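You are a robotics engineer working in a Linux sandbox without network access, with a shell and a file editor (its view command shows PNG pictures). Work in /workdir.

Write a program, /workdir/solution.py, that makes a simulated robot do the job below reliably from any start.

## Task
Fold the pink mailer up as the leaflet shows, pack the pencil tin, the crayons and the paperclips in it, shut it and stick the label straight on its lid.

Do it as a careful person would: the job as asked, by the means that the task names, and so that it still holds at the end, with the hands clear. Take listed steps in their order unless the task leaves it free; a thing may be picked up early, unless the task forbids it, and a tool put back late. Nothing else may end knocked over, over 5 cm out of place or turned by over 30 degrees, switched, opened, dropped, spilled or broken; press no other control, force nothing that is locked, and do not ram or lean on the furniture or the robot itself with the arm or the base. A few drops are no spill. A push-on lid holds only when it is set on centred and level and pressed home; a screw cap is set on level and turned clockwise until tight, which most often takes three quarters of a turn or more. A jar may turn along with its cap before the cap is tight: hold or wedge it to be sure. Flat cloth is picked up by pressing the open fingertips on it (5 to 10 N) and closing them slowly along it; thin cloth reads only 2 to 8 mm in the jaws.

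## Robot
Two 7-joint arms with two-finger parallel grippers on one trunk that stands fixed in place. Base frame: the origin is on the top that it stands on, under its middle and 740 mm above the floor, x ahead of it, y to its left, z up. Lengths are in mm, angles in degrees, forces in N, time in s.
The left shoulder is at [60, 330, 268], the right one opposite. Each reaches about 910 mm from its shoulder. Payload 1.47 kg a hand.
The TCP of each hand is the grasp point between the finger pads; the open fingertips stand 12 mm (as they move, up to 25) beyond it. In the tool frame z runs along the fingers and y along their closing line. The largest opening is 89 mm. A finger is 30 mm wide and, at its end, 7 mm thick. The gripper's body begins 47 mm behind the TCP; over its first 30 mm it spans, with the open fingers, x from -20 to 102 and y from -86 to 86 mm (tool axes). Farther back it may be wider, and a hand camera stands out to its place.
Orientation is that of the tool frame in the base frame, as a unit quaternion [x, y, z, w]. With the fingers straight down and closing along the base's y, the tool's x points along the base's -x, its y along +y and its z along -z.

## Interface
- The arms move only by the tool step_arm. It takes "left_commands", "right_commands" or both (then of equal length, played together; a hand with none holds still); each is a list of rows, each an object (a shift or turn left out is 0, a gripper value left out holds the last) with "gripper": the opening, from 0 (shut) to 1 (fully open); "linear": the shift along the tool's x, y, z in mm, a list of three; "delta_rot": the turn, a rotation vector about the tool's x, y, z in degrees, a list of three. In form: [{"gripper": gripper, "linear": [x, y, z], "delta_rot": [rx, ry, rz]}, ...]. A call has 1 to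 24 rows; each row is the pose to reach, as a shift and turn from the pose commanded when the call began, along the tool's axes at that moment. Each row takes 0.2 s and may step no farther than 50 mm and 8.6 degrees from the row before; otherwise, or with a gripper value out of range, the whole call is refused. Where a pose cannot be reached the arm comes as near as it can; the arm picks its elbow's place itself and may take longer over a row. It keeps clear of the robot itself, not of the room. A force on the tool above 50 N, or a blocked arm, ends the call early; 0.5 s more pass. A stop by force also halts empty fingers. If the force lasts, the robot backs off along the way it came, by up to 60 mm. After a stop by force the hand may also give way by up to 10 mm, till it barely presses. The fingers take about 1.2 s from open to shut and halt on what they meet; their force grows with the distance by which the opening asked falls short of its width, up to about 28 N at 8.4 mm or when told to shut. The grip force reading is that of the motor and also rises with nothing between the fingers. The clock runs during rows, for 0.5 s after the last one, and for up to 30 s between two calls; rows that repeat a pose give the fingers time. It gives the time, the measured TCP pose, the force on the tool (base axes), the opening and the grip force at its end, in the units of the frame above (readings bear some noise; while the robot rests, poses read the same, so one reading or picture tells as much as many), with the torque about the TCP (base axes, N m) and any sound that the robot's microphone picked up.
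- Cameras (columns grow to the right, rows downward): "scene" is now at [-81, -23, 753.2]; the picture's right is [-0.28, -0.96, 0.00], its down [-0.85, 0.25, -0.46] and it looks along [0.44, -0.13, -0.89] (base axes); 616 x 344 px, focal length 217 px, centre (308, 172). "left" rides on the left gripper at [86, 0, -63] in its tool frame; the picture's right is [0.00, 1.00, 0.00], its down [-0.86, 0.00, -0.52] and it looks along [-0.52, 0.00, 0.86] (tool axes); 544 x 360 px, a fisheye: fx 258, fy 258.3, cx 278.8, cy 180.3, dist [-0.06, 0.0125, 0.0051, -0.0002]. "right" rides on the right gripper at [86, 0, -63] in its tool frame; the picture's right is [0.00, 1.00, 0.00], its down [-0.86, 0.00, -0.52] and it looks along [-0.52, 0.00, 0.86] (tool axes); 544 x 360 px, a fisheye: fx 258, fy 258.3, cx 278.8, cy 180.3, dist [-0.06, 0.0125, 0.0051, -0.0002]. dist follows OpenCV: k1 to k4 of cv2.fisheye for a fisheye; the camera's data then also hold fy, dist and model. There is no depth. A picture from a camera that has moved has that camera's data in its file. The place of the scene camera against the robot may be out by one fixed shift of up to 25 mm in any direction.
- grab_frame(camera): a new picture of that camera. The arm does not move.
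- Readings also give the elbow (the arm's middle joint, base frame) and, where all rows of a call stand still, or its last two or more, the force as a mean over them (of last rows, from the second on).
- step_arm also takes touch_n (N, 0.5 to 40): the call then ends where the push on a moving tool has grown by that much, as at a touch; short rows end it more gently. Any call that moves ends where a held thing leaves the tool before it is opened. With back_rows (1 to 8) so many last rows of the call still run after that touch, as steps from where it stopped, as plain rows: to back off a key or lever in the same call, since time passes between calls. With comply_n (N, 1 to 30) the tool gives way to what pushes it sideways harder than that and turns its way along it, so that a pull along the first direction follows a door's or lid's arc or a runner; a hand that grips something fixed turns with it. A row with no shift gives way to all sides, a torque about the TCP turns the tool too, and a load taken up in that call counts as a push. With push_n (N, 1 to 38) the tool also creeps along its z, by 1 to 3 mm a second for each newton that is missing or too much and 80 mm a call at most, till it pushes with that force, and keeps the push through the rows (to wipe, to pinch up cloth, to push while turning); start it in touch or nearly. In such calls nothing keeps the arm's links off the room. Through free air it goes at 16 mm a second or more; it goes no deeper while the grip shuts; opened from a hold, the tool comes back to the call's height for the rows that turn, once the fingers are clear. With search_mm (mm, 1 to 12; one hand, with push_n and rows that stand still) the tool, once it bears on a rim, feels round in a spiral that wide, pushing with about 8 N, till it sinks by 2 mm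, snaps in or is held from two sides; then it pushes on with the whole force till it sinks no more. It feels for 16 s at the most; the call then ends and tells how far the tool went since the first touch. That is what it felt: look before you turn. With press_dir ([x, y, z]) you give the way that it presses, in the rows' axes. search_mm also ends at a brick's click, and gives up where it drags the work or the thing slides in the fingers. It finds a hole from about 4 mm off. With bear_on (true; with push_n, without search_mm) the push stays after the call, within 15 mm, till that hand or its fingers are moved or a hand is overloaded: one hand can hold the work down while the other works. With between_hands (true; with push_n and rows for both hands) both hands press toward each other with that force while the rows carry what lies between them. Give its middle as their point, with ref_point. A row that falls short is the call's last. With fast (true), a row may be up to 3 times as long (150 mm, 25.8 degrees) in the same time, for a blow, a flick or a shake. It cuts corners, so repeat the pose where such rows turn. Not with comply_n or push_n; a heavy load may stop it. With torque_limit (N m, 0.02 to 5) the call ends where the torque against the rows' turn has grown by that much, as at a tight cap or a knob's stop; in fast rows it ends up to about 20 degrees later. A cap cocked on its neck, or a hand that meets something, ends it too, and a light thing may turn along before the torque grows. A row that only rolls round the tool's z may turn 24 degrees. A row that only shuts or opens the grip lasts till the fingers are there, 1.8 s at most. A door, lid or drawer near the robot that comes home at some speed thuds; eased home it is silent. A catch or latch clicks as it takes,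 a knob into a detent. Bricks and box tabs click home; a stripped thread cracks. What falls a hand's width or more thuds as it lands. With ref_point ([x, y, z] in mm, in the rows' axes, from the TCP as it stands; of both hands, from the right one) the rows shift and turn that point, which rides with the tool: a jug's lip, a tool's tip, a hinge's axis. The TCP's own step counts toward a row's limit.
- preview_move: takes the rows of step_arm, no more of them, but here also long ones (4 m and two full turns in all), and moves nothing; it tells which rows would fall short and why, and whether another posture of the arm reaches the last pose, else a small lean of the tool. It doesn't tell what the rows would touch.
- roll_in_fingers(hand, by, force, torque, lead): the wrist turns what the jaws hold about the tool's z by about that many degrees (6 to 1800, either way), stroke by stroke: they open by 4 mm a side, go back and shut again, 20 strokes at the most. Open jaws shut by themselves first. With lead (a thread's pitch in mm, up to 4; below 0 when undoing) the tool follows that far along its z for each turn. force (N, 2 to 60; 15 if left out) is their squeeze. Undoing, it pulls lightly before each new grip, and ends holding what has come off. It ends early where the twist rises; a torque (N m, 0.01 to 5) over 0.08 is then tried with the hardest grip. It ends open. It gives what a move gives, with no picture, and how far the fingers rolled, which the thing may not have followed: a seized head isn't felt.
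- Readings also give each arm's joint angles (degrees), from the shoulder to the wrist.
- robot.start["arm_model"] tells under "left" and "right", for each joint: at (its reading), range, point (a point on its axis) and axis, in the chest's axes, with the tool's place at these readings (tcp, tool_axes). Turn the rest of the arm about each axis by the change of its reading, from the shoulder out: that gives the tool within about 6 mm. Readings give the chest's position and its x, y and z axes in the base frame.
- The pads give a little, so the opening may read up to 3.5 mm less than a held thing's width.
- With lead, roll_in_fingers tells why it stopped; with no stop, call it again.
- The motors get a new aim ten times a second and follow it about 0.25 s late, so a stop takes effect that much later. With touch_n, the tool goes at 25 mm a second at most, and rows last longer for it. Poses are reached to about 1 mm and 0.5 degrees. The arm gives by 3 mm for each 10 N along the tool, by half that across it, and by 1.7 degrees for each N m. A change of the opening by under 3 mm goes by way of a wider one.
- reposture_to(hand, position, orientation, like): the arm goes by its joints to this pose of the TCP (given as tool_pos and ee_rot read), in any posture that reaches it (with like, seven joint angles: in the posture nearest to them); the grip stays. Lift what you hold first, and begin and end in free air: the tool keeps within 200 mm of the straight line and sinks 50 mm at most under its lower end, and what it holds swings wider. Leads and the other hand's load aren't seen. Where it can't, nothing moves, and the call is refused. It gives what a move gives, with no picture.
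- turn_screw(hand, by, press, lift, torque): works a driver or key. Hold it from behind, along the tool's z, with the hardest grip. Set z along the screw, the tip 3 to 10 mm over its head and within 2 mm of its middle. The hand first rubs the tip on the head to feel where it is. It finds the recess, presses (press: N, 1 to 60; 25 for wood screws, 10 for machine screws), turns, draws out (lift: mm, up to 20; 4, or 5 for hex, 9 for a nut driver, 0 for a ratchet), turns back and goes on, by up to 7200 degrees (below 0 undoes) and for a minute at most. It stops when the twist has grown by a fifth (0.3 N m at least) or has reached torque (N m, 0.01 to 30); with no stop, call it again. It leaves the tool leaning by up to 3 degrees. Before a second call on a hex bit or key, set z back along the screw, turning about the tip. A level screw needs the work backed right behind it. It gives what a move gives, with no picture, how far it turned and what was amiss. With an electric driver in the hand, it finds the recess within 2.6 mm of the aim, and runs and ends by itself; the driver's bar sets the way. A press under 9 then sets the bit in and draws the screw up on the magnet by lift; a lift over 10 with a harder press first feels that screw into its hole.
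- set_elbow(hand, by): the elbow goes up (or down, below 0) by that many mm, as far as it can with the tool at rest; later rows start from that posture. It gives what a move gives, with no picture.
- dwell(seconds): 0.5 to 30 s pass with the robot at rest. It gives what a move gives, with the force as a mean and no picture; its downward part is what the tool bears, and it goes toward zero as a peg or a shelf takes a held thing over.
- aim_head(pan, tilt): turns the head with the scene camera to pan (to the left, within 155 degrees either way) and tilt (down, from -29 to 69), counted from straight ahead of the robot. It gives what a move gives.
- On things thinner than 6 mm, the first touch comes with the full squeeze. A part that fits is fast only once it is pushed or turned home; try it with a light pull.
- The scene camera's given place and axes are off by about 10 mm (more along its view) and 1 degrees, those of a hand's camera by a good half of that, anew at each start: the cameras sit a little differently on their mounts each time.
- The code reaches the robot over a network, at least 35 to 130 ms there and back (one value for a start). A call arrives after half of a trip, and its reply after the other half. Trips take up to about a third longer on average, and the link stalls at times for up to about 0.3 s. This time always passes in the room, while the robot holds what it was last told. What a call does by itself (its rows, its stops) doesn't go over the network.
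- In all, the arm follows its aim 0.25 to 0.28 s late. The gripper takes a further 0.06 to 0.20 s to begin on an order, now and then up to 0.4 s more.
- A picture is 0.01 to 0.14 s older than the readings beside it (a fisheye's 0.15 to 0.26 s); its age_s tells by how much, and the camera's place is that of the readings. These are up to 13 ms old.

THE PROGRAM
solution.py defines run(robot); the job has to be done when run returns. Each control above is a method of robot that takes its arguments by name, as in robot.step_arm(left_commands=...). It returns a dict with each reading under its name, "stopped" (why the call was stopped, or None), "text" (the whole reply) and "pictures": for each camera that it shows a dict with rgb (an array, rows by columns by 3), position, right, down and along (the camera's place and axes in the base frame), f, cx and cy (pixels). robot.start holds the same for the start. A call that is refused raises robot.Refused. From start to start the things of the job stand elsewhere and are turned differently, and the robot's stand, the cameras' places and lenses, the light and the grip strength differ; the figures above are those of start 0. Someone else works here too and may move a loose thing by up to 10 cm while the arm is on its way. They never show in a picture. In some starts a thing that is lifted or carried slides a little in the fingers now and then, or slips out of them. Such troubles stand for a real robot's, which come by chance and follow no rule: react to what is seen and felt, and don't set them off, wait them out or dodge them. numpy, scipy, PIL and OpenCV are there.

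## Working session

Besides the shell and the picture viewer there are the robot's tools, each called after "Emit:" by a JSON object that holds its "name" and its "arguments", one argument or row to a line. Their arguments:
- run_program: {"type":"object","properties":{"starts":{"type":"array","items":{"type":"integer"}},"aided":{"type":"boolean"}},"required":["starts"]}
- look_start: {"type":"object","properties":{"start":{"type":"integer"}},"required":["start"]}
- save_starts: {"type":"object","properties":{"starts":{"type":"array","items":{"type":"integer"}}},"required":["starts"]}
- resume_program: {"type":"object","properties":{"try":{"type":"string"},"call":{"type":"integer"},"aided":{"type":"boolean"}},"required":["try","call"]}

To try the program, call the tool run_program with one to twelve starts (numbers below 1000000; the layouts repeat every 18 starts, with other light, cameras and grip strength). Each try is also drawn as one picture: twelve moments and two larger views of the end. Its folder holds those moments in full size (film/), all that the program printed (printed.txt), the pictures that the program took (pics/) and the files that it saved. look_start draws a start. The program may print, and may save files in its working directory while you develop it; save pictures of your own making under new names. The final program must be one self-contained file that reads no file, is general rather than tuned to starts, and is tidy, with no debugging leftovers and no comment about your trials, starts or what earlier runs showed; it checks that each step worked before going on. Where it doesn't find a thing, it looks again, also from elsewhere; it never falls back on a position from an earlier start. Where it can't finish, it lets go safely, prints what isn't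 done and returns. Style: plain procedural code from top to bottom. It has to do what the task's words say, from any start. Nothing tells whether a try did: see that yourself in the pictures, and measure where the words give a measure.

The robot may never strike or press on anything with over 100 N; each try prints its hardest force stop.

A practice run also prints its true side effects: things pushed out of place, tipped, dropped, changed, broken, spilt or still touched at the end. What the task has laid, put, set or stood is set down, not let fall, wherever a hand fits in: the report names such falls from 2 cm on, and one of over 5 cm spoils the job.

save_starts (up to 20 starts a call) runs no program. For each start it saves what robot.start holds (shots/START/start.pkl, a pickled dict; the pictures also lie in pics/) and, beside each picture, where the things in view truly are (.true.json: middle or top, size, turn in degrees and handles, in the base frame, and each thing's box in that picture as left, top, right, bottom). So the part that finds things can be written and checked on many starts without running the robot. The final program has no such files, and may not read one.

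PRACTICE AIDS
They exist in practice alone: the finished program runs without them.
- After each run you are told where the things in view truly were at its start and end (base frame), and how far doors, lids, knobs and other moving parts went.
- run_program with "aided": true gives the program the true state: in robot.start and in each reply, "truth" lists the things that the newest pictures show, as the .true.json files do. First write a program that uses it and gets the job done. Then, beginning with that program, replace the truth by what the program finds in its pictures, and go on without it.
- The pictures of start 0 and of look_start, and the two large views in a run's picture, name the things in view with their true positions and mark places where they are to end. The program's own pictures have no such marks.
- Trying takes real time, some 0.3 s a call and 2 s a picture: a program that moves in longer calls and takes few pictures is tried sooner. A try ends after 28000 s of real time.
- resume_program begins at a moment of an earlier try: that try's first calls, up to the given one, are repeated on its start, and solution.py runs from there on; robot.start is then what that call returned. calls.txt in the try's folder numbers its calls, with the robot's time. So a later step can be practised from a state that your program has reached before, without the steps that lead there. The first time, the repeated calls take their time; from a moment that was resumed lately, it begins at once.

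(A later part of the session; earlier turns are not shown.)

Emit:
{"name": "run_program", "arguments": {
  "starts": [54,65,71,60,70,55,67,63,64,66],
  "aided": true
}}

```text
start 54: the program ran to its end; ended at 942 s after 514 calls; force stops 0; side effects: none; picture: runs/063_start54/film.png
truly, at the start (base frame, mm): pink mailer middle [274.0, -97.0, 2.0], turned 91.0 degrees; pencil tin middle [30.0, -553.0, 8.0], turned -59.0 degrees; pink mailer inside top [270.0, -97.0, 3.0], turned 91.0 degrees; crayons middle [338.0, -481.0, 9.0], turned -88.0 degrees; paperclips middle [189.0, -430.0, 8.0], turned 61.0 degrees; label middle [266.0, 286.0, 75.0], turned 62.0 degrees; pink mailer right front ear middle [371.0, 39.0, 2.0], turned to -0.0 degrees (shut 90.0, open 0.0); pink mailer front wall middle [376.0, -94.0, 2.0], turned to 0.0 degrees (shut 90.0, open 0.0); pink mailer right outer wall middle [271.0, 49.0, 2.0], turned to -0.0 degrees (shut 90.0, open 0.0); pink mailer right wall top middle [270.0, 90.0, 2.0], turned to 0.0 degrees (shut 90.0, open 0.0); pink mailer right inner wall middle [269.0, 130.0, 2.0], turned to 0.0 degrees (shut 90.0, open 0.0); pink mailer left front ear middle [378.0, -228.0, 2.0], turned to -0.0 degrees (shut 90.0, open 0.0); pink mailer right back ear middle [171.0, 34.0, 2.0], turned to 0.0 degrees (shut 90.0, open 0.0); pink mailer left outer wall middle [278.0, -243.0, 2.0], turned to -0.0 degrees (shut 90.0, open 0.0); pink mailer back wall middle [173.0, -100.0, 2.0], turned to -0.0 degrees (shut 90.0, open 0.0)
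truly, at the end (base frame, mm): label middle [359.0, -39.0, 76.0], turned 86.0 degrees; pink mailer left wall top middle [351.0, -154.0, 77.0], turned to 83.9 degrees (shut 90.0, open 0.0); label feeder middle [237.0, 301.0, 38.0], turned 62.0 degrees; pink mailer left outer wall middle [350.0, -158.0, 39.0], turned to 89.7 degrees (shut 90.0, open 0.0); pink mailer left inner wall middle [351.0, -150.0, 40.0], turned to 95.5 degrees (shut 90.0, open 0.0); pink mailer left lid wing middle [351.0, -141.0, 46.0], turned to 99.9 degrees (shut 90.0, open 0.0); pink mailer right wall top middle [367.0, 56.0, 77.0], turned to 85.8 degrees (shut 90.0, open 0.0); pink mailer lid middle [358.0, -49.0, 74.0], turned to 91.1 degrees (shut 90.0, open 0.0); pink mailer right outer wall middle [367.0, 59.0, 39.0], turned to 89.7 degrees (shut 90.0, open 0.0); pink mailer front wall middle [423.0, -54.0, 39.0], turned to 89.2 degrees (shut 90.0, open 0.0); pink mailer tuck flap middle [420.0, -54.0, 38.0], turned to 88.6 degrees (shut 90.0, open 0.0); pink mailer right inner wall middle [367.0, 52.0, 40.0], turned to 93.7 degrees (shut 90.0, open 0.0)
truly, parts that move: pink mailer right front ear turns from 90 (shut) to 0 (open) degrees: -0 at the start, -6.1 to 148.1 on the way, 89.6 at the end; pink mailer front wall turns from 90 (shut) to 0 (open) degrees: 0 at the start, 0 to 138.9 on the way, 89.2 at the end; pink mailer right outer wall turns from 90 (shut) to 0 (open) degrees: -0 at the start, -0.1 to 90.3 on the way, 89.7 at the end; pink mailer right wall top turns from 90 (shut) to 0 (open) degrees: 0 at the start, 0 to 85.9 on the way, 85.8 at the end; pink mailer right inner wall turns from 90 (shut) to 0 (open) degrees: 0 at the start, 0 to 108.9 on the way, 93.7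 at the end; pink mailer left front ear turns from 90 (shut) to 0 (open) degrees: -0 at the start, -6.1 to 151 on the way, 89.6 at the end; pink mailer right back ear turns from 90 (shut) to 0 (open) degrees: 0 at the start, -73.9 to 159.5 on the way, 89.6 at the end; pink mailer left outer wall turns from 90 (shut) to 0 (open) degrees: -0 at the start, -0.2 to 90.4 on the way, 89.7 at the end
The mailer is folded, packed, shut and labelled.

start 65: the program ran to its end; ended at 781 s after 416 calls; force stops 0; side effects: none; picture: runs/063_start65/film.png
truly, at the start (base frame, mm): pink mailer middle [267.0, 105.0, 2.0], turned 61.0 degrees; pencil tin middle [42.0, -183.0, 8.0], turned -131.0 degrees; pink mailer inside top [264.0, 107.0, 3.0], turned 61.0 degrees; crayons middle [154.0, -229.0, 9.0], turned 85.0 degrees; paperclips middle [270.0, -219.0, 8.0], turned 124.0 degrees; label middle [138.0, 472.0, 75.0], turned 54.0 degrees; pink mailer left front ear middle [291.0, -61.0, 2.0], turned to -0.0 degrees (shut 90.0, open 0.0); pink mailer right wall top middle [357.0, 268.0, 2.0], turned to 0.0 degrees (shut 90.0, open 0.0); pink mailer right outer wall middle [338.0, 233.0, 2.0], turned to -0.0 degrees (shut 90.0, open 0.0); pink mailer right inner wall middle [377.0, 304.0, 2.0], turned to 0.0 degrees (shut 90.0, open 0.0); pink mailer right front ear middle [420.0, 174.0, 2.0], turned to -0.0 degrees (shut 90.0, open 0.0); pink mailer front wall middle [356.0, 56.0, 2.0], turned to 0.0 degrees (shut 90.0, open 0.0); pink mailer right back ear middle [244.0, 270.0, 2.0], turned to 0.0 degrees (shut 90.0, open 0.0); pink mailer left outer wall middle [197.0, -23.0, 2.0], turned to -0.0 degrees (shut 90.0, open 0.0); pink mailer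 left wall top middle [177.0, -59.0, 2.0], turned to 0.0 degrees (shut 90.0, open 0.0); pink mailer left inner wall middle [158.0, -94.0, 2.0], turned to 0.0 degrees (shut 90.0, open 0.0)
truly, at the end (base frame, mm): pink mailer middle [357.0, 50.0, 2.0], turned 94.0 degrees; pencil tin middle [364.0, 43.0, 28.0], turned 94.0 degrees; crayons middle [351.0, 88.0, 12.0], turned 5.0 degrees; paperclips middle [356.0, 19.0, 11.0], turned 4.0 degrees; label middle [138.0, 472.0, 75.0], turned 54.0 degrees; pink mailer tuck flap middle [427.0, 54.0, 134.0], turned to 59.7 degrees (shut 90.0, open 0.0); pink mailer left lid wing middle [368.0, -42.0, 90.0], turned to 99.2 degrees (shut 90.0, open 0.0); pink mailer left wall top middle [364.0, -55.0, 77.0], turned to 82.5 degrees (shut 90.0, open 0.0); pink mailer lid middle [345.0, 49.0, 112.0], turned to 53.8 degrees (shut 90.0, open 0.0); pink mailer left outer wall middle [364.0, -59.0, 39.0], turned to 89.7 degrees (shut 90.0, open 0.0); pink mailer front wall middle [420.0, 54.0, 39.0], turned to 91.0 degrees (shut 90.0, open 0.0); pink mailer right lid wing middle [355.0, 142.0, 90.0], turned to 99.4 degrees (shut 90.0, open 0.0); pink mailer back wall middle [294.0, 45.0, 39.0], turned to 91.0 degrees (shut 90.0, open 0.0); pink mailer right wall top middle [350.0, 155.0, 77.0], turned to 81.9 degrees (shut 90.0, open 0.0)
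truly, parts that move: pink mailer left front ear turns from 90 (shut) to 0 (open) degrees: -0 at the start, -5.5 to 149.1 on the way, 89.6 at the end; pink mailer right wall top turns from 90 (shut) to 0 (open) degrees: 0 at the start, 0 to 99.4 on the way, 81.9 at the end; pink mailer right outer wall turns from 90 (shut) to 0 (open) degrees: -0 at the start, -0.1 to 93.2 on the way, 89.7 at the end; pink mailer right inner wall turns from 90 (shut) to 0 (open) degrees: 0 at the start, 0 to 108.8 on the way, 97.5 at the end; pink mailer right front ear turns from 90 (shut) to 0 (open) degrees: -0 at the start, -5.5 to 149.1 on the way, 89.6 at the end; pink mailer front wall turns from 90 (shut) to 0 (open) degrees: 0 at the start, 0 to 138.5 on the way, 91 at the end; pink mailer right back ear turns from 90 (shut) to 0 (open) degrees: 0 at the start, -73 to 155.1 on the way, 89.6 at the end; pink mailer left outer wall turns from 90 (shut) to 0 (open) degrees: -0 at the start, -0.1 to 90.3 on the way, 89.7 at the end
Stopped: the lid did not go home. Not done: shutting it, sticking the label on.

start 71: the program ran to its end; ended at 683 s after 343 calls; force stops 3, the hardest at 64 N; side effects: none; picture: runs/063_start71/film.png
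truly, at the start (base frame, mm): pink mailer middle [282.0, 176.0, 2.0], turned 97.0 degrees; pencil tin middle [300.0, -136.0, 8.0], turned -1.0 degrees; pink mailer inside top [278.0, 175.0, 3.0], turned 97.0 degrees; crayons middle [2.0, -213.0, 9.0], turned 77.0 degrees; paperclips middle [222.0, -237.0, 8.0], turned -174.0 degrees; label middle [163.0, 598.0, 75.0], turned 79.0 degrees; pink mailer right front ear middle [366.0, 321.0, 2.0], turned to -0.0 degrees (shut 90.0, open 0.0); pink mailer left inner wall middle [309.0, -50.0, 2.0], turned to 0.0 degrees (shut 90.0, open 0.0); pink mailer left front ear middle [397.0, 55.0, 2.0], turned to -0.0 degrees (shut 90.0, open 0.0); pink mailer left wall top middle [304.0, -10.0, 2.0], turned to 0.0 degrees (shut 90.0, open 0.0); pink mailer left outer wall middle [299.0, 31.0, 2.0], turned to -0.0 degrees (shut 90.0, open 0.0); pink mailer right outer wall middle [265.0, 321.0, 2.0], turned to -0.0 degrees (shut 90.0, open 0.0); pink mailer right wall top middle [260.0, 361.0, 2.0], turned to 0.0 degrees (shut 90.0, open 0.0); pink mailer front wall middle [383.0, 188.0, 2.0], turned to 0.0 degrees (shut 90.0, open 0.0); pink mailer right inner wall middle [255.0, 401.0, 2.0], turned to 0.0 degrees (shut 90.0, open 0.0); pink mailer left back ear middle [198.0, 31.0, 2.0], turned to 0.0 degrees (shut 90.0, open 0.0)
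truly, at the end (base frame, mm): pink mailer middle [402.0, 183.0, 2.0], turned 95.0 degrees; pencil tin middle [300.0, -136.0, 8.0], turned -1.0 degrees; pink mailer inside top [398.0, 182.0, 3.0], turned 95.0 degrees; crayons middle [2.0, -213.0, 9.0], turned 77.0 degrees; paperclips middle [222.0, -237.0, 8.0], turned -174.0 degrees; label middle [163.0, 598.0, 75.0], turned 79.0 degrees; pink mailer left wall top middle [411.0, 78.0, 77.0], turned to 85.4 degrees (shut 90.0, open 0.0); pink mailer left lid wing middle [343.0, 52.0, 139.0], turned to 0.1 degrees (shut 90.0, open 0.0); pink mailer left inner wall middle [411.0, 81.0, 40.0], turned to 94.1 degrees (shut 90.0, open 0.0); pink mailer left outer wall middle [411.0, 74.0, 39.0], turned to 89.6 degrees (shut 90.0, open 0.0); pink mailer lid middle [333.0, 177.0, 139.0], turned to -0.2 degrees (shut 90.0, open 0.0); pink mailer tuck flap middle [328.0, 176.0, 235.0], turned to -1.0 degrees (shut 90.0, open 0.0); pink mailer front wall middle [467.0, 188.0, 39.0], turned to 89.2 degrees (shut 90.0, open 0.0); pink mailer back wall middle [337.0, 177.0, 39.0], turned to 87.7 degrees (shut 90.0, open 0.0); pink mailer right lid wing middle [323.0, 302.0, 139.0], turned to 0.0 degrees (shut 90.0, open 0.0); pink mailer right front ear middle [429.0, 292.0, 38.0], turned to 87.0 degrees (shut 90.0, open 0.0)
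truly, parts that move: pink mailer right front ear turns from 90 (shut) to 0 (open) degrees: -0 at the start, -5.7 to 150.9 on the way, 87 at the end; pink mailer left inner wall turns from 90 (shut) to 0 (open) degrees: 0 at the start, 0 to 107.5 on the way, 94.1 at the end; pink mailer left front ear turns from 90 (shut) to 0 (open) degrees: -0 at the start, -5.7 to 148 on the way, 89.6 at the end; pink mailer left wall top turns from 90 (shut) to 0 (open) degrees: 0 at the start, 0 to 99.2 on the way, 85.4 at the end; pink mailer left outer wall turns from 90 (shut) to 0 (open) degrees: -0 at the start, -0.1 to 90.4 on the way, 89.6 at the end; pink mailer right outer wall turns from 90 (shut) to 0 (open) degrees: -0 at the start, -0.1 to 90.4 on the way, 18.3 at the end; pink mailer right wall top turns from 90 (shut) to 0 (open) degrees: 0 at the start, 0 to 69.6 on the way, 35.1 at the end; pink mailer front wall turns from 90 (shut) to 0 (open) degrees: 0 at the start, 0 to 138.6 on the way, 89.2 at the end
Stopped: the tabs of a side wall did not click home. Not done: folding the mailer, packing it, shutting it, sticking the label on.

start 60: the program ran to its end; ended at 651 s after 344 calls; force stops 1, the hardest at 50 N; side effects: none; picture: runs/063_start60/film.png
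truly, at the start (base frame, mm): pink mailer middle [263.0, 188.0, 2.0], turned 101.0 degrees; pencil tin middle [33.0, -186.0, 8.0], turned 92.0 degrees; pink mailer inside top [259.0, 188.0, 3.0], turned 101.0 degrees; crayons middle [182.0, -149.0, 9.0], turned 87.0 degrees; paperclips middle [282.0, -192.0, 8.0], turned 26.0 degrees; pink mailer right front ear middle [335.0, 339.0, 2.0], turned to -0.0 degrees (shut 90.0, open 0.0); pink mailer right wall top middle [226.0, 372.0, 2.0], turned to 0.0 degrees (shut 90.0, open 0.0); pink mailer right outer wall middle [234.0, 331.0, 2.0], turned to -0.0 degrees (shut 90.0, open 0.0); pink mailer front wall middle [362.0, 208.0, 2.0], turned to 0.0 degrees (shut 90.0, open 0.0); pink mailer right inner wall middle [218.0, 411.0, 2.0], turned to 0.0 degrees (shut 90.0, open 0.0); pink mailer left front ear middle [387.0, 77.0, 2.0], turned to -0.0 degrees (shut 90.0, open 0.0); pink mailer left inner wall middle [307.0, -34.0, 2.0], turned to 0.0 degrees (shut 90.0, open 0.0); pink mailer left wall top middle [300.0, 5.0, 2.0], turned to 0.0 degrees (shut 90.0, open 0.0); pink mailer left outer wall middle [292.0, 45.0, 2.0], turned to -0.0 degrees (shut 90.0, open 0.0); pink mailer right back ear middle [138.0, 300.0, 2.0], turned to 0.0 degrees (shut 90.0, open 0.0); pink mailer back wall middle [163.0, 168.0, 2.0], turned to -0.0 degrees (shut 90.0, open 0.0)
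truly, at the end (base frame, mm): pink mailer middle [391.0, 156.0, 2.0], turned 91.0 degrees; pencil tin middle [33.0, -186.0, 8.0], turned 92.0 degrees; pink mailer inside top [387.0, 156.0, 3.0], turned 91.0 degrees; crayons middle [182.0, -149.0, 9.0], turned 87.0 degrees; paperclips middle [282.0, -192.0, 8.0], turned 26.0 degrees; label middle [106.0, 563.0, 75.0], turned 121.0 degrees; pink mailer left lid wing middle [328.0, 29.0, 139.0], turned to 0.1 degrees (shut 90.0, open 0.0); pink mailer left wall top middle [394.0, 51.0, 77.0], turned to 85.9 degrees (shut 90.0, open 0.0); pink mailer left inner wall middle [394.0, 55.0, 40.0], turned to 93.6 degrees (shut 90.0, open 0.0); pink mailer left outer wall middle [394.0, 48.0, 39.0], turned to 89.6 degrees (shut 90.0, open 0.0); pink mailer lid middle [325.0, 155.0, 139.0], turned to 0.6 degrees (shut 90.0, open 0.0); pink mailer tuck flap middle [323.0, 155.0, 235.0], turned to -0.7 degrees (shut 90.0, open 0.0); pink mailer front wall middle [456.0, 158.0, 39.0], turned to 89.2 degrees (shut 90.0, open 0.0); pink mailer back wall middle [326.0, 155.0, 39.0], turned to 88.7 degrees (shut 90.0, open 0.0); pink mailer right lid wing middle [321.0, 280.0, 139.0], turned to 0.0 degrees (shut 90.0, open 0.0); pink mailer right front ear middle [424.0, 265.0, 38.0], turned to 84.6 degrees (shut 90.0, open 0.0)
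truly, parts that move: pink mailer right front ear turns from 90 (shut) to 0 (open) degrees: -0 at the start, -6.3 to 147.2 on the way, 84.6 at the end; pink mailer right wall top turns from 90 (shut) to 0 (open) degrees: 0 at the start, 0 to 69.8 on the way, 6 at the end; pink mailer right outer wall turns from 90 (shut) to 0 (open) degrees: -0 at the start, -0.1 to 90.4 on the way, 19.3 at the end; pink mailer front wall turns from 90 (shut) to 0 (open) degrees: 0 at the start, 0 to 139 on the way, 89.2 at the end; pink mailer right inner wall turns from 90 (shut) to 0 (open) degrees: 0 at the start, 0 to 138.7 on the way, 95.6 at the end; pink mailer left front ear turns from 90 (shut) to 0 (open) degrees: -0 at the start, -6.3 to 148.4 on the way, 89.6 at the end; pink mailer left inner wall turns from 90 (shut) to 0 (open) degrees: 0 at the start, 0 to 108.9 on the way, 93.6 at the end; pink mailer left wall top turns from 90 (shut) to 0 (open) degrees: 0 at the start, 0 to 99.4 on the way, 85.9 at the end
Stopped: the tabs of a side wall did not click home. Not done: folding the mailer, packing it, shutting it, sticking the label on.

start 70: the program ran to its end; ended at 990 s after 550 calls; force stops 0; side effects: none; picture: runs/063_start70/film.png
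truly, at the start (base frame, mm): pink mailer middle [246.0, -178.0, 2.0], turned 75.0 degrees; pencil tin middle [188.0, -563.0, 8.0], turned 171.0 degrees; pink mailer inside top [242.0, -177.0, 3.0], turned 75.0 degrees; crayons middle [101.0, -664.0, 9.0], turned 150.0 degrees; paperclips middle [313.0, -427.0, 8.0], turned -11.0 degrees; label middle [23.0, 141.0, 75.0], turned 54.0 degrees; pink mailer right front ear middle [378.0, -75.0, 2.0], turned to -0.0 degrees (shut 90.0, open 0.0); pink mailer right inner wall middle [306.0, 41.0, 2.0], turned to 0.0 degrees (shut 90.0, open 0.0); pink mailer right wall top middle [295.0, 2.0, 2.0], turned to 0.0 degrees (shut 90.0, open 0.0); pink mailer right outer wall middle [284.0, -37.0, 2.0], turned to -0.0 degrees (shut 90.0, open 0.0); pink mailer front wall middle [344.0, -205.0, 2.0], turned to 0.0 degrees (shut 90.0, open 0.0); pink mailer right back ear middle [184.0, -23.0, 2.0], turned to 0.0 degrees (shut 90.0, open 0.0)
truly, at the end (base frame, mm): label middle [305.0, -33.0, 76.0], turned 86.0 degrees; pink mailer left wall top middle [300.0, -151.0, 77.0], turned to 83.1 degrees (shut 90.0, open 0.0); pink mailer left outer wall middle [300.0, -155.0, 39.0], turned to 89.7 degrees (shut 90.0, open 0.0); pink mailer left inner wall middle [300.0, -147.0, 40.0], turned to 96.3 degrees (shut 90.0, open 0.0); pink mailer right wall top middle [314.0, 59.0, 77.0], turned to 81.1 degrees (shut 90.0, open 0.0); pink mailer lid middle [307.0, -46.0, 74.0], turned to 91.1 degrees (shut 90.0, open 0.0); pink mailer right outer wall middle [314.0, 62.0, 39.0], turned to 89.7 degrees (shut 90.0, open 0.0); pink mailer front wall middle [371.0, -51.0, 39.0], turned to 89.2 degrees (shut 90.0, open 0.0); pink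 mailer right inner wall middle [314.0, 55.0, 41.0], turned to 98.3 degrees (shut 90.0, open 0.0)
truly, parts that move: pink mailer right front ear turns from 90 (shut) to 0 (open) degrees: -0 at the start, -6.1 to 147.2 on the way, 89.6 at the end; pink mailer right inner wall turns from 90 (shut) to 0 (open) degrees: 0 at the start, 0 to 109.4 on the way, 98.3 at the end; pink mailer right wall top turns from 90 (shut) to 0 (open) degrees: 0 at the start, 0 to 82.7 on the way, 81.1 at the end; pink mailer right outer wall turns from 90 (shut) to 0 (open) degrees: -0 at the start, -0.1 to 90.3 on the way, 89.7 at the end; pink mailer front wall turns from 90 (shut) to 0 (open) degrees: 0 at the start, 0 to 138.8 on the way, 89.2 at the end; pink mailer right back ear turns from 90 (shut) to 0 (open) degrees: 0 at the start, -73 to 164 on the way, 89.6 at the end; pink mailer left front ear turns from 90 (shut) to 0 (open) degrees: -0 at the start, -6.1 to 149 on the way, 89.6 at the end; pink mailer left outer wall turns from 90 (shut) to 0 (open) degrees: -0 at the start, -0.2 to 90.3 on the way, 89.7 at the end
The mailer is folded, packed, shut and labelled.

start 55: the program ran to its end; ended at 926 s after 513 calls; force stops 0; side effects: none; picture: runs/063_start55/film.png
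truly, at the start (base frame, mm): pink mailer middle [244.0, -110.0, 2.0], turned 92.0 degrees; pencil tin middle [252.0, -567.0, 8.0], turned 101.0 degrees; pink mailer inside top [240.0, -110.0, 3.0], turned 92.0 degrees; crayons middle [196.0, -428.0, 9.0], turned -13.0 degrees; paperclips middle [354.0, -405.0, 8.0], turned -129.0 degrees; label middle [89.0, 185.0, 75.0], turned 112.0 degrees; pink mailer front wall middle [346.0, -107.0, 2.0], turned to 0.0 degrees (shut 90.0, open 0.0); pink mailer right front ear middle [341.0, 27.0, 2.0], turned to -0.0 degrees (shut 90.0, open 0.0); pink mailer right outer wall middle [240.0, 36.0, 2.0], turned to -0.0 degrees (shut 90.0, open 0.0); pink mailer right wall top middle [239.0, 77.0, 2.0], turned to 0.0 degrees (shut 90.0, open 0.0); pink mailer left front ear middle [349.0, -241.0, 2.0], turned to -0.0 degrees (shut 90.0, open 0.0); pink mailer right inner wall middle [238.0, 117.0, 2.0], turned to 0.0 degrees (shut 90.0, open 0.0); pink mailer right back ear middle [140.0, 21.0, 2.0], turned to 0.0 degrees (shut 90.0, open 0.0); pink mailer back wall middle [143.0, -113.0, 2.0], turned to -0.0 degrees (shut 90.0, open 0.0); pink mailer left outer wall middle [249.0, -256.0, 2.0], turned to -0.0 degrees (shut 90.0, open 0.0); pink mailer left wall top middle [250.0, -297.0, 2.0], turned to 0.0 degrees (shut 90.0, open 0.0)
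truly, at the end (base frame, mm): label middle [357.0, -36.0, 76.0], turned 87.0 degrees; pink mailer left wall top middle [349.0, -154.0, 77.0], turned to 82.8 degrees (shut 90.0, open 0.0); pink mailer left outer wall middle [349.0, -157.0, 39.0], turned to 89.7 degrees (shut 90.0, open 0.0); pink mailer left inner wall middle [349.0, -150.0, 40.0], turned to 96.7 degrees (shut 90.0, open 0.0); pink mailer left lid wing middle [349.0, -141.0, 46.0], turned to 100.1 degrees (shut 90.0, open 0.0); pink mailer right wall top middle [364.0, 56.0, 77.0], turned to 81.9 degrees (shut 90.0, open 0.0); pink mailer lid middle [356.0, -49.0, 74.0], turned to 91.1 degrees (shut 90.0, open 0.0); pink mailer right outer wall middle [364.0, 59.0, 39.0], turned to 89.7 degrees (shut 90.0, open 0.0); pink mailer front wall middle [421.0, -53.0, 39.0], turned to 89.2 degrees (shut 90.0, open 0.0); pink mailer right inner wall middle [363.0, 52.0, 41.0], turned to 97.5 degrees (shut 90.0, open 0.0); pink mailer tuck flap middle [418.0, -53.0, 38.0], turned to 88.6 degrees (shut 90.0, open 0.0)
truly, parts that move: pink mailer front wall turns from 90 (shut) to 0 (open) degrees: 0 at the start, 0 to 138.6 on the way, 89.2 at the end; pink mailer right front ear turns from 90 (shut) to 0 (open) degrees: -0 at the start, -5.7 to 147.5 on the way, 89.6 at the end; pink mailer right outer wall turns from 90 (shut) to 0 (open) degrees: -0 at the start, -0.1 to 90.4 on the way, 89.7 at the end; pink mailer right wall top turns from 90 (shut) to 0 (open) degrees: 0 at the start, 0 to 81.9 on the way, 81.9 at the end; pink mailer left front ear turns from 90 (shut) to 0 (open) degrees: -0 at the start, -5.7 to 150.2 on the way, 89.6 at the end; pink mailer right inner wall turns from 90 (shut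) to 0 (open) degrees: 0 at the start, 0 to 107.7 on the way, 97.5 at the end; pink mailer right back ear turns from 90 (shut) to 0 (open) degrees: 0 at the start, -72 to 157.7 on the way, 89.6 at the end; pink mailer back wall turns from 90 (shut) to 0 (open) degrees: -0 at the start, -0 to 160.3 on the way, 91 at the end
The mailer is folded, packed, shut and labelled.

start 67: the program ran to its end; ended at 1045 s after 567 calls; force stops 2, the hardest at 50 N; side effects: none; picture: runs/063_start67/film.png
truly, at the start (base frame, mm): pink mailer middle [278.0, 188.0, 2.0], turned 75.0 degrees; pencil tin middle [94.0, -230.0, 8.0], turned 175.0 degrees; pink mailer inside top [274.0, 189.0, 3.0], turned 75.0 degrees; crayons middle [279.0, -212.0, 9.0], turned 172.0 degrees; paperclips middle [333.0, -125.0, 8.0], turned -100.0 degrees; label middle [48.0, 537.0, 75.0], turned 59.0 degrees; pink mailer right inner wall middle [336.0, 407.0, 2.0], turned to 0.0 degrees (shut 90.0, open 0.0); pink mailer right wall top middle [326.0, 368.0, 2.0], turned to 0.0 degrees (shut 90.0, open 0.0); pink mailer right front ear middle [409.0, 292.0, 2.0], turned to -0.0 degrees (shut 90.0, open 0.0); pink mailer right outer wall middle [315.0, 329.0, 2.0], turned to -0.0 degrees (shut 90.0, open 0.0); pink mailer right back ear middle [215.0, 343.0, 2.0], turned to 0.0 degrees (shut 90.0, open 0.0); pink mailer left front ear middle [341.0, 33.0, 2.0], turned to -0.0 degrees (shut 90.0, open 0.0); pink mailer front wall middle [376.0, 162.0, 2.0], turned to 0.0 degrees (shut 90.0, open 0.0); pink mailer right lid wing middle [115.0, 360.0, 2.0], turned to 0.0 degrees (shut 90.0, open 0.0); pink mailer left outer wall middle [241.0, 47.0, 2.0], turned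 to -0.0 degrees (shut 90.0, open 0.0); pink mailer left wall top middle [231.0, 7.0, 2.0], turned to 0.0 degrees (shut 90.0, open 0.0)
truly, at the end (base frame, mm): label middle [357.0, 63.0, 76.0], turned 94.0 degrees; pink mailer right wall top middle [352.0, 156.0, 77.0], turned to 83.0 degrees (shut 90.0, open 0.0); pink mailer right outer wall middle [352.0, 159.0, 39.0], turned to 89.7 degrees (shut 90.0, open 0.0); pink mailer right inner wall middle [352.0, 152.0, 40.0], turned to 96.4 degrees (shut 90.0, open 0.0); pink mailer right lid wing middle [352.0, 142.0, 46.0], turned to 100.6 degrees (shut 90.0, open 0.0); pink mailer left wall top middle [367.0, -54.0, 77.0], turned to 81.9 degrees (shut 90.0, open 0.0); pink mailer lid middle [359.0, 51.0, 74.0], turned to 91.1 degrees (shut 90.0, open 0.0); pink mailer left outer wall middle [367.0, -58.0, 39.0], turned to 89.7 degrees (shut 90.0, open 0.0); pink mailer front wall middle [424.0, 55.0, 39.0], turned to 89.2 degrees (shut 90.0, open 0.0); pink mailer tuck flap middle [421.0, 55.0, 38.0], turned to 88.6 degrees (shut 90.0, open 0.0); pink mailer left inner wall middle [366.0, -51.0, 41.0], turned to 97.5 degrees (shut 90.0, open 0.0); pink mailer back wall middle [296.0, 46.0, 39.0], turned to 91.0 degrees (shut 90.0, open 0.0)
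truly, parts that move: pink mailer right inner wall turns from 90 (shut) to 0 (open) degrees: 0 at the start, 0 to 132.2 on the way, 96.4 at the end; pink mailer right wall top turns from 90 (shut) to 0 (open) degrees: 0 at the start, 0 to 85.9 on the way, 83 at the end; pink mailer right front ear turns from 90 (shut) to 0 (open) degrees: -0 at the start, -5 to 151.3 on the way, 89.6 at the end; pink mailer right outer wall turns from 90 (shut) to 0 (open) degrees: -0 at the start, -0.1 to 90.4 on the way, 89.7 at the end; pink mailer right back ear turns from 90 (shut) to 0 (open) degrees: 0 at the start, -73.8 to 152 on the way, 89.6 at the end; pink mailer left front ear turns from 90 (shut) to 0 (open) degrees: -0 at the start, -5 to 148.2 on the way, 89.6 at the end; pink mailer front wall turns from 90 (shut) to 0 (open) degrees: 0 at the start, 0 to 138.2 on the way, 89.2 at the end; pink mailer right lid wing turns from 90 (shut) to 0 (open) degrees: 0 at the start, 0 to 171.7 on the way, 100.6 at the end
The mailer is folded, packed, shut and labelled.

start 63: the program ran to its end; ended at 1043 s after 557 calls; force stops 1, the hardest at 50 N; side effects: none; picture: runs/063_start63/film.png
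truly, at the start (base frame, mm): pink mailer middle [282.0, 83.0, 2.0], turned 78.0 degrees; pencil tin middle [202.0, -346.0, 8.0], turned 119.0 degrees; pink mailer inside top [278.0, 84.0, 3.0], turned 78.0 degrees; crayons middle [340.0, -223.0, 9.0], turned -81.0 degrees; paperclips middle [69.0, -139.0, 8.0], turned -79.0 degrees; label middle [287.0, 498.0, 75.0], turned 128.0 degrees; pink mailer left front ear middle [351.0, -69.0, 2.0], turned to -0.0 degrees (shut 90.0, open 0.0); pink mailer right front ear middle [408.0, 193.0, 2.0], turned to -0.0 degrees (shut 90.0, open 0.0); pink mailer right outer wall middle [312.0, 226.0, 2.0], turned to -0.0 degrees (shut 90.0, open 0.0); pink mailer left wall top middle [242.0, -99.0, 2.0], turned to 0.0 degrees (shut 90.0, open 0.0); pink mailer left inner wall middle [233.0, -139.0, 2.0], turned to 0.0 degrees (shut 90.0, open 0.0); pink mailer right wall top middle [321.0, 266.0, 2.0], turned to 0.0 degrees (shut 90.0, open 0.0); pink mailer front wall middle [380.0, 62.0, 2.0], turned to 0.0 degrees (shut 90.0, open 0.0); pink mailer left outer wall middle [251.0, -59.0, 2.0], turned to -0.0 degrees (shut 90.0, open 0.0); pink mailer right inner wall middle [330.0, 305.0, 2.0], turned to 0.0 degrees (shut 90.0, open 0.0); pink mailer right back ear middle [212.0, 235.0, 2.0], turned to 0.0 degrees (shut 90.0, open 0.0)
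truly, at the end (base frame, mm): label middle [361.0, 62.0, 76.0], turned 94.0 degrees; pink mailer right wall top middle [355.0, 153.0, 77.0], turned to 83.6 degrees (shut 90.0, open 0.0); label feeder middle [261.0, 477.0, 38.0], turned 128.0 degrees; pink mailer right outer wall middle [355.0, 156.0, 39.0], turned to 89.7 degrees (shut 90.0, open 0.0); pink mailer right inner wall middle [356.0, 149.0, 40.0], turned to 95.9 degrees (shut 90.0, open 0.0); pink mailer right lid wing middle [355.0, 140.0, 46.0], turned to 99.5 degrees (shut 90.0, open 0.0); pink mailer left wall top middle [368.0, -57.0, 77.0], turned to 86.1 degrees (shut 90.0, open 0.0); pink mailer lid middle [361.0, 48.0, 74.0], turned to 91.1 degrees (shut 90.0, open 0.0); pink mailer left outer wall middle [368.0, -60.0, 39.0], turned to 89.7 degrees (shut 90.0, open 0.0); pink mailer left inner wall middle [368.0, -53.0, 40.0], turned to 93.4 degrees (shut 90.0, open 0.0); pink mailer front wall middle [426.0, 52.0, 39.0], turned to 89.2 degrees (shut 90.0, open 0.0); pink mailer tuck flap middle [423.0, 52.0, 38.0], turned to 88.6 degrees (shut 90.0, open 0.0)
truly, parts that move: pink mailer left front ear turns from 90 (shut) to 0 (open) degrees: -0 at the start, -6 to 147.5 on the way, 89.6 at the end; pink mailer right front ear turns from 90 (shut) to 0 (open) degrees: -0 at the start, -6 to 150 on the way, 89.6 at the end; pink mailer right outer wall turns from 90 (shut) to 0 (open) degrees: -0 at the start, -0.1 to 90.4 on the way, 89.7 at the end; pink mailer left wall top turns from 90 (shut) to 0 (open) degrees: 0 at the start, 0 to 99.2 on the way, 86.1 at the end; pink mailer left inner wall turns from 90 (shut) to 0 (open) degrees: 0 at the start, 0 to 101.9 on the way, 93.4 at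 the end; pink mailer right wall top turns from 90 (shut) to 0 (open) degrees: 0 at the start, 0 to 86.6 on the way, 83.6 at the end; pink mailer front wall turns from 90 (shut) to 0 (open) degrees: 0 at the start, 0 to 138.8 on the way, 89.2 at the end; pink mailer left outer wall turns from 90 (shut) to 0 (open) degrees: -0 at the start, -0.1 to 90.4 on the way, 89.7 at the end
The mailer is folded, packed, shut and labelled.

start 64: the program ran to its end; ended at 958 s after 523 calls; force stops 0; side effects: none; picture: runs/063_start64/film.png
truly, at the start (base frame, mm): pink mailer middle [242.0, 184.0, 2.0], turned 70.0 degrees; pencil tin middle [25.0, -145.0, 8.0], turned 83.0 degrees; pink mailer inside top [238.0, 186.0, 3.0], turned 70.0 degrees; crayons middle [354.0, -111.0, 9.0], turned 179.0 degrees; paperclips middle [309.0, -245.0, 8.0], turned -60.0 degrees; label middle [207.0, 564.0, 75.0], turned 82.0 degrees; pink mailer left front ear middle [290.0, 24.0, 2.0], turned to -0.0 degrees (shut 90.0, open 0.0); pink mailer right front ear middle [382.0, 276.0, 2.0], turned to -0.0 degrees (shut 90.0, open 0.0); pink mailer right inner wall middle [320.0, 398.0, 2.0], turned to 0.0 degrees (shut 90.0, open 0.0); pink mailer right wall top middle [306.0, 360.0, 2.0], turned to 0.0 degrees (shut 90.0, open 0.0); pink mailer right outer wall middle [292.0, 322.0, 2.0], turned to -0.0 degrees (shut 90.0, open 0.0); pink mailer front wall middle [337.0, 150.0, 2.0], turned to 0.0 degrees (shut 90.0, open 0.0); pink mailer left outer wall middle [192.0, 47.0, 2.0], turned to -0.0 degrees (shut 90.0, open 0.0); pink mailer left wall top middle [178.0, 9.0, 2.0], turned to 0.0 degrees (shut 90.0, open 0.0); pink mailer left inner wall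 middle [164.0, -29.0, 2.0], turned to 0.0 degrees (shut 90.0, open 0.0); pink mailer right back ear middle [194.0, 345.0, 2.0], turned to 0.0 degrees (shut 90.0, open 0.0)
truly, at the end (base frame, mm): label middle [355.0, 60.0, 76.0], turned 93.0 degrees; pink mailer right wall top middle [351.0, 154.0, 77.0], turned to 83.3 degrees (shut 90.0, open 0.0); pink mailer right outer wall middle [350.0, 157.0, 39.0], turned to 89.7 degrees (shut 90.0, open 0.0); pink mailer right inner wall middle [351.0, 150.0, 40.0], turned to 96.1 degrees (shut 90.0, open 0.0); pink mailer right lid wing middle [350.0, 141.0, 46.0], turned to 99.5 degrees (shut 90.0, open 0.0); pink mailer left wall top middle [365.0, -56.0, 77.0], turned to 82.0 degrees (shut 90.0, open 0.0); pink mailer lid middle [357.0, 49.0, 74.0], turned to 91.1 degrees (shut 90.0, open 0.0); label feeder middle [175.0, 568.0, 38.0], turned 82.0 degrees; pink mailer left outer wall middle [365.0, -59.0, 39.0], turned to 89.7 degrees (shut 90.0, open 0.0); pink mailer front wall middle [422.0, 53.0, 39.0], turned to 89.2 degrees (shut 90.0, open 0.0); pink mailer left inner wall middle [365.0, -52.0, 41.0], turned to 97.4 degrees (shut 90.0, open 0.0); pink mailer tuck flap middle [419.0, 53.0, 38.0], turned to 88.6 degrees (shut 90.0, open 0.0)
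truly, parts that move: pink mailer left front ear turns from 90 (shut) to 0 (open) degrees: -0 at the start, -5.4 to 147.4 on the way, 89.6 at the end; pink mailer right front ear turns from 90 (shut) to 0 (open) degrees: -0 at the start, -5.4 to 149.8 on the way, 89.6 at the end; pink mailer right inner wall turns from 90 (shut) to 0 (open) degrees: 0 at the start, 0 to 131.5 on the way, 96.1 at the end; pink mailer right wall top turns from 90 (shut) to 0 (open) degrees: 0 at the start, 0 to 86.2 on the way, 83.3 at the end; pink mailer right outer wall turns from 90 (shut) to 0 (open) degrees: -0 at the start, -0.1 to 90.4 on the way, 89.7 at the end; pink mailer front wall turns from 90 (shut) to 0 (open) degrees: 0 at the start, 0 to 138.4 on the way, 89.2 at the end; pink mailer left outer wall turns from 90 (shut) to 0 (open) degrees: -0 at the start, -0.2 to 90.4 on the way, 89.7 at the end; pink mailer left wall top turns from 90 (shut) to 0 (open) degrees: 0 at the start, 0 to 99.3 on the way, 82 at the end
The mailer is folded, packed, shut and labelled.

start 66: the program ran to its end; ended at 923 s after 505 calls; force stops 0; side effects: none; picture: runs/063_start66/film.png
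truly, at the start (base frame, mm): pink mailer middle [243.0, 150.0, 2.0], turned 61.0 degrees; pencil tin middle [34.0, -206.0, 8.0], turned 162.0 degrees; pink mailer inside top [239.0, 152.0, 3.0], turned 61.0 degrees; crayons middle [194.0, -182.0, 9.0], turned 3.0 degrees; paperclips middle [346.0, -170.0, 8.0], turned 34.0 degrees; pink mailer right inner wall middle [354.0, 348.0, 2.0], turned to 0.0 degrees (shut 90.0, open 0.0); pink mailer right wall top middle [334.0, 313.0, 2.0], turned to 0.0 degrees (shut 90.0, open 0.0); pink mailer front wall middle [331.0, 100.0, 2.0], turned to 0.0 degrees (shut 90.0, open 0.0); pink mailer left front ear middle [264.0, -16.0, 2.0], turned to -0.0 degrees (shut 90.0, open 0.0); pink mailer right front ear middle [395.0, 218.0, 2.0], turned to -0.0 degrees (shut 90.0, open 0.0); pink mailer right outer wall middle [314.0, 277.0, 2.0], turned to -0.0 degrees (shut 90.0, open 0.0); pink mailer right back ear middle [221.0, 316.0, 2.0], turned to 0.0 degrees (shut 90.0, open 0.0); pink mailer left outer wall middle [171.0, 22.0, 2.0], turned to -0.0 degrees (shut 90.0, open 0.0); pink mailer left wall top middle [151.0, -13.0, 2.0], turned to 0.0 degrees (shut 90.0, open 0.0); pink mailer left inner wall middle [131.0, -48.0, 2.0], turned to 0.0 degrees (shut 90.0, open 0.0); pink mailer right lid wing middle [128.0, 358.0, 2.0], turned to 0.0 degrees (shut 90.0, open 0.0)
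truly, at the end (base frame, mm): label middle [352.0, 57.0, 76.0], turned 94.0 degrees; pink mailer right wall top middle [344.0, 152.0, 77.0], turned to 82.9 degrees (shut 90.0, open 0.0); pink mailer right outer wall middle [344.0, 156.0, 39.0], turned to 89.7 degrees (shut 90.0, open 0.0); pink mailer right inner wall middle [345.0, 149.0, 40.0], turned to 96.5 degrees (shut 90.0, open 0.0); pink mailer right lid wing middle [344.0, 141.0, 46.0], turned to 96.7 degrees (shut 90.0, open 0.0); pink mailer left wall top middle [360.0, -57.0, 77.0], turned to 82.3 degrees (shut 90.0, open 0.0); pink mailer lid middle [352.0, 47.0, 74.0], turned to 91.1 degrees (shut 90.0, open 0.0); pink mailer left outer wall middle [361.0, -61.0, 39.0], turned to 89.7 degrees (shut 90.0, open 0.0); pink mailer left inner wall middle [360.0, -54.0, 40.0], turned to 97.1 degrees (shut 90.0, open 0.0); pink mailer front wall middle [417.0, 52.0, 39.0], turned to 89.2 degrees (shut 90.0, open 0.0); pink mailer tuck flap middle [414.0, 52.0, 38.0], turned to 88.6 degrees (shut 90.0, open 0.0); label feeder middle [94.0, 488.0, 38.0], turned 76.0 degrees
truly, parts that move: pink mailer right inner wall turns from 90 (shut) to 0 (open) degrees: 0 at the start, 0 to 133.9 on the way, 96.5 at the end; pink mailer right wall top turns from 90 (shut) to 0 (open) degrees: 0 at the start, 0 to 86.1 on the way, 82.9 at the end; pink mailer front wall turns from 90 (shut) to 0 (open) degrees: 0 at the start, 0 to 138.6 on the way, 89.2 at the end; pink mailer left front ear turns from 90 (shut) to 0 (open) degrees: -0 at the start, -5.6 to 148.3 on the way, 89.6 at the end; pink mailer right front ear turns from 90 (shut) to 0 (open) degrees: -0 at the start, -5.6 to 150.3 on the way, 89.6 at the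 end; pink mailer right outer wall turns from 90 (shut) to 0 (open) degrees: -0 at the start, -0.1 to 90.4 on the way, 89.7 at the end; pink mailer right back ear turns from 90 (shut) to 0 (open) degrees: 0 at the start, -71.6 to 156.6 on the way, 89.6 at the end; pink mailer left outer wall turns from 90 (shut) to 0 (open) degrees: -0 at the start, -0.2 to 90.4 on the way, 89.7 at the end
The mailer is folded, packed, shut and labelled.
```

```bash
cd /workdir; cp solution.py dev/sol_063.py; grep -n "STOP\|leant\|out of reach\|REFUSED" runs/063*/out.txt | grep -v "held thing" | cut -c10-170 | head -40; cat dev/rolls.py | head -5
```

```text
start54/out.txt:19:  #115 REFUSED reposture_to it found no way there; nothing moved [225.  59. 150.] [ 52. -44.   1. 178.  84.  24. -17.]
start60/out.txt:50:  #297 STOP stopped in row 2 (left hand): the force on the tool passed its limit at 50 N (the readings are from after the stop); the commanded
start63/out.txt:14:  #71 STOP stopped in row 4 (right hand): the force on the tool passed its limit at 50 N (the readings are from after the stop); the commande
start67/out.txt:12:  #57 STOP stopped in row 5 (right hand): the force on the tool passed its limit at 50 N (the readings are from after the stop); the commande
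start67/out.txt:14:  #74 STOP stopped in row 4 (right hand): the force on the tool passed its limit at 50 N (the readings are from after the stop); the commande
start71/out.txt:49:  #266 STOP stopped in row 3 (left hand): the force on the tool passed its limit at 55 N (the readings are from after the stop); the commanded
start71/out.txt:50:  #267 STOP stopped in row 3 (left hand): the force on the tool passed its limit at 64 N (the readings are from after the stop); the commanded
start71/out.txt:51:  #269 STOP stopped in row 3 (left hand): the force on the tool passed its limit at 52 N (the readings are from after the stop); the commanded
"""python dev/rolls.py run... : compact trace of each roll_side"""
import sys,pickle,numpy as np
sys.path.insert(0,'/workdir'); import solution as S
from scipy.spatial.transform import Rotation as R
for run in sys.argv[1:]:
```

```bash
cd /workdir && s=65; n=$(grep "press_lid_home" runs/063_start$s/out.txt | head -1 | sed -E 's/#([0-9]+).*/\1/'); python dev/lg.py 063_start$s $((n-17)) $((n)) | cut -c1-140
```

```text
382 step 734 R tip[-20.4,35.9,192.9] w53 F[-0.6,1.6,0.9]  T82  
383 step 735 R tip[-20.0,30.0,184.9] w51 F[-0.6,1.0,1.1]  T94 L8  
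384 step 737 R tip[-20.0,25.0,177.3] w48 F[0.6,0.4,1.8]  T106  
385 step 738 R tip[-20.6,11.5,165.8] w47 F[-0.6,0.8,3.4]  T110 L17  
386 step 740 R tip[-20.4,-2.4,153.9] w49 F[-0.3,-0.1,4.0]  L27  
387 step 741 R tip[-20.3,-13.3,139.1] w51 F[0.5,-1.6,3.5]  L37  
388 step 743 R tip[-20.2,-19.4,122.8] w52 F[-0.9,-1.3,4.6]  T114 L47  
389 step 744 R tip[-20.0,-21.8,112.8] w56 F[-0.1,-1.5,4.6]  L52  
390 step 746 R tip[-20.0,-22.6,102.8] w60 F[-0.5,-1.7,4.4]  L57  
391 step 747 R tip[-20.1,-19.6,94.7] w68 F[0.4,-0.6,3.9]  L59  
392 step 748 R tip[-20.3,-35.5,91.6] w81 F[-0.5,2.0,3.2]  T83 L68  
393 step 749 L tip[101.6,-29.2,90.6] w0 F[-0.2,0.8,-0.1]    
394 step 750 L tip[182.5,-30.6,120.9] w0 F[-0.2,0.4,-0.1]  B91  
395 step 752 R tip[-20.2,-45.8,71.7] w86 F[0.0,0.5,5.4]  L84 T64  
396 step 755 R tip[-20.0,-38.1,74.2] w68 F[-0.6,-3.1,7.1]  T71  
397 step 756 R tip[-20.5,-42.0,71.6] w81 F[-0.8,-0.2,6.1]  T67  
398 step 757 R tip[-20.1,-41.6,93.7] w80 F[-0.6,-0.3,0.7]  T71 L71  
399 step 758 R tip[-20.1,-41.8,128.4] w80 F[-0.1,0.5,1.2]  T73 L53  
```

```bash
cd /workdir && python dev/lg.py 063_start71 255 270 j | cut -c1-150; echo; python dev/lg.py 063_start60 244 262 j| cut -c1-150; echo; python dev/lg.py 063_start63 69 73 j | cut -c1-170;  python dev/lg.py 063_start67 55 58 j | cut -c1-170; python dev/lg.py 063_start67 73 76 j | cut -c1-170
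```

```text
255 repo 507 L tip[65.1,177.6,300.1] w0 F[0.3,0.4,0.5] [-33,-76,26,142,27,109,80]    
256 step 509 L tip[66.2,80.2,247.5] w0 F[-0.1,1.0,0.3] [-41,-65,38,145,35,90,76]    
257 dwel 513     
258 step 514 L tip[65.7,101.3,305.3] w0 F[-0.4,0.2,-0.7] [-41,-65,32,137,30,99,77]    
259 step 516 L tip[65.6,101.3,309.3] w64 F[0.1,0.0,-0.1] [-41,-65,32,137,30,99,77]    
260 repo 518 L tip[215.0,85.4,385.1] w64 F[-0.0,-0.3,-0.1] [8,-62,-23,135,-1,88,44]  +be81  
261 repo 520 L tip[250.8,-23.0,143.0] w64 F[-1.5,0.3,0.6] [60,-58,-80,133,-33,75,13]  +t17  
262 step 522 L tip[251.8,-24.9,82.9] w64 F[-0.8,-0.9,-0.4] [63,-70,-96,129,-30,72,2]  +o20  
263 step 526 L tip[80.6,-23.3,64.1] w65 F[3.1,0.3,3.7] [86,-45,-88,145,-40,49,38]  +i88 +fe103 +be101 +o44 +t34  
264 step 528 L tip[83.1,-22.6,38.3] w61 F[3.8,-0.3,4.3] [98,-33,-93,145,-45,48,48]  +fe122 +o47 +be114  
265 step 530 L tip[90.6,-24.2,34.8] w51 F[9.4,8.0,32.7] [98,-32,-93,145,-46,48,49]  +fe103 +i78 +o44 +be101 +t43  
266 step 531 L tip[91.3,-24.9,39.4] w72 F[1.4,1.9,3.4] [98,-31,-93,145,-46,48,49]  +fe88 +i87 +o38 +be83 +t35 stopped in row 3 (left hand): the force 
267 step 532 L tip[94.7,-27.9,36.7] w49 F[-1.1,-0.8,4.6] [96,-32,-92,145,-46,47,46]  +fe86 +i90 +be92 +t34 stopped in row 3 (left hand): the force  
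268 step 538 L tip[97.9,-29.7,36.5] w30 F[6.7,1.2,10.8] [95,-32,-92,145,-46,47,46]  +fe93 +be95  
269 step 539 L tip[97.7,-29.8,37.0] w30 F[-0.2,1.9,5.5] [95,-32,-92,145,-45,46,45]  +fe87 +be88 +t32 stopped in row 3 (left hand): the force  
270 step 540 L tip[98.0,-30.7,65.1] w61 F[0.4,-0.0,0.9] [89,-33,-84,145,-42,51,44]  +i93 +be84 +o12 +t29  

244 step 465 L tip[81.3,-22.6,83.0] w62 F[0.4,0.7,-0.5] [88,-46,-84,145,-38,52,37]    
245 step 466 L tip[80.1,-21.9,189.9] w62 F[1.1,-0.6,-1.2] [80,-49,-65,137,-29,70,38]    
246 step 468 L tip[78.9,-21.7,186.4] w0 F[0.1,-0.1,0.0] [80,-49,-65,137,-29,70,38]    
247 repo 470 L tip[174.5,-85.4,240.5] w0 F[1.2,-0.1,0.1] [-7,0,-3,111,13,85,40]    
248 dwel 472     
252 repo 475 L tip[64.7,177.4,300.5] w0 F[0.0,0.3,0.4] [-32,-77,26,142,28,111,77]    
253 step 477 L tip[64.7,79.2,247.1] w0 F[-0.0,-0.4,0.8] [-40,-68,40,145,37,92,73]    
254 dwel 480     
255 step 482 L tip[64.4,100.7,305.7] w0 F[0.3,0.4,-0.7] [-39,-67,32,137,32,101,75]    
256 step 483 L tip[64.6,100.9,310.3] w64 F[-0.0,0.0,0.2] [-39,-67,32,137,31,101,75]    
257 repo 485 L tip[216.1,91.5,389.4] w64 F[0.4,0.8,-0.7] [11,-63,-23,134,-1,89,43]    
258 repo 487 L tip[250.7,-23.4,143.2] w64 F[0.6,-0.4,-0.1] [65,-58,-80,132,-33,75,13]    
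259 step 488 L tip[254.4,-23.8,80.9] w64 F[-0.1,0.3,-0.5] [67,-70,-97,128,-30,72,1]  +o51  
260 step 493 L tip[80.6,-22.9,61.8] w62 F[1.2,0.2,-0.6] [91,-46,-88,145,-41,50,38]  +fe90 +o90  
261 step 495 L tip[82.9,-21.2,35.8] w56 F[1.1,-0.4,0.1] [102,-32,-92,145,-46,48,48]  +i89 +t45  
262 step 496 L tip[89.7,-21.5,25.1] w43 F[1.6,-0.9,2.6] [104,-32,-95,146,-47,46,48]  +i99 +t49 stopped in row 4 (left hand): the held t 

69 step 120 L tip[30.0,-95.5,0.0] w89 F[1.0,-4.6,-0.6] [30,14,6,140,0,29,113]    
70 step 122 L tip[29.7,-95.3,0.0] w89 F[-0.5,-14.0,-7.7] [30,14,6,140,0,29,114]    
71 step 124 L tip[29.5,-92.6,6.1] w89 F[0.4,-0.6,0.0] [30,13,6,140,1,30,113]   stopped in row 4 (right hand): the force 
72 step 126 R tip[18.9,50.4,9.8] w0 F[-4.6,1.3,25.8] [34,21,37,150,24,-18,143] push_n comply_n   
73 step 128 L tip[29.7,-100.4,38.1] w89 F[0.2,0.4,0.1] [29,9,6,138,0,36,113]    
55 repo 100 R tip[15.3,48.5,138.4] w0 F[0.3,0.1,0.3] [8,29,69,119,-44,38,-154]    
56 step 101 R tip[17.1,48.0,11.9] w0 F[-0.2,0.8,0.8] [24,40,47,118,-64,26,-139]    
57 step 102 R tip[19.2,47.6,8.0] w0 F[-4.6,-0.6,11.2] [25,40,46,118,-65,25,-138] push_n comply_n  stopped in row 5 (right hand): the force 
58 step 105 R tip[21.7,48.0,7.2] w0 F[-4.0,-1.1,24.7] [26,41,46,117,-66,25,-138] push_n comply_n   
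73 step 126 L tip[30.3,-93.1,3.2] w89 F[-0.4,-8.8,-0.3] [32,6,-9,152,3,25,95]    
74 step 127 L tip[30.6,-91.7,3.0] w89 F[1.5,-11.5,0.1] [32,6,-9,152,3,25,95]   stopped in row 4 (right hand): the force 
75 step 131 L tip[30.4,-64.2,47.2] w89 F[0.1,0.1,-0.0] [31,-7,-8,156,-1,35,98]    
76 step 132 L tip[30.1,-101.4,38.6] w89 F[0.8,-0.4,-0.7] [31,1,-9,149,2,34,96]    
```

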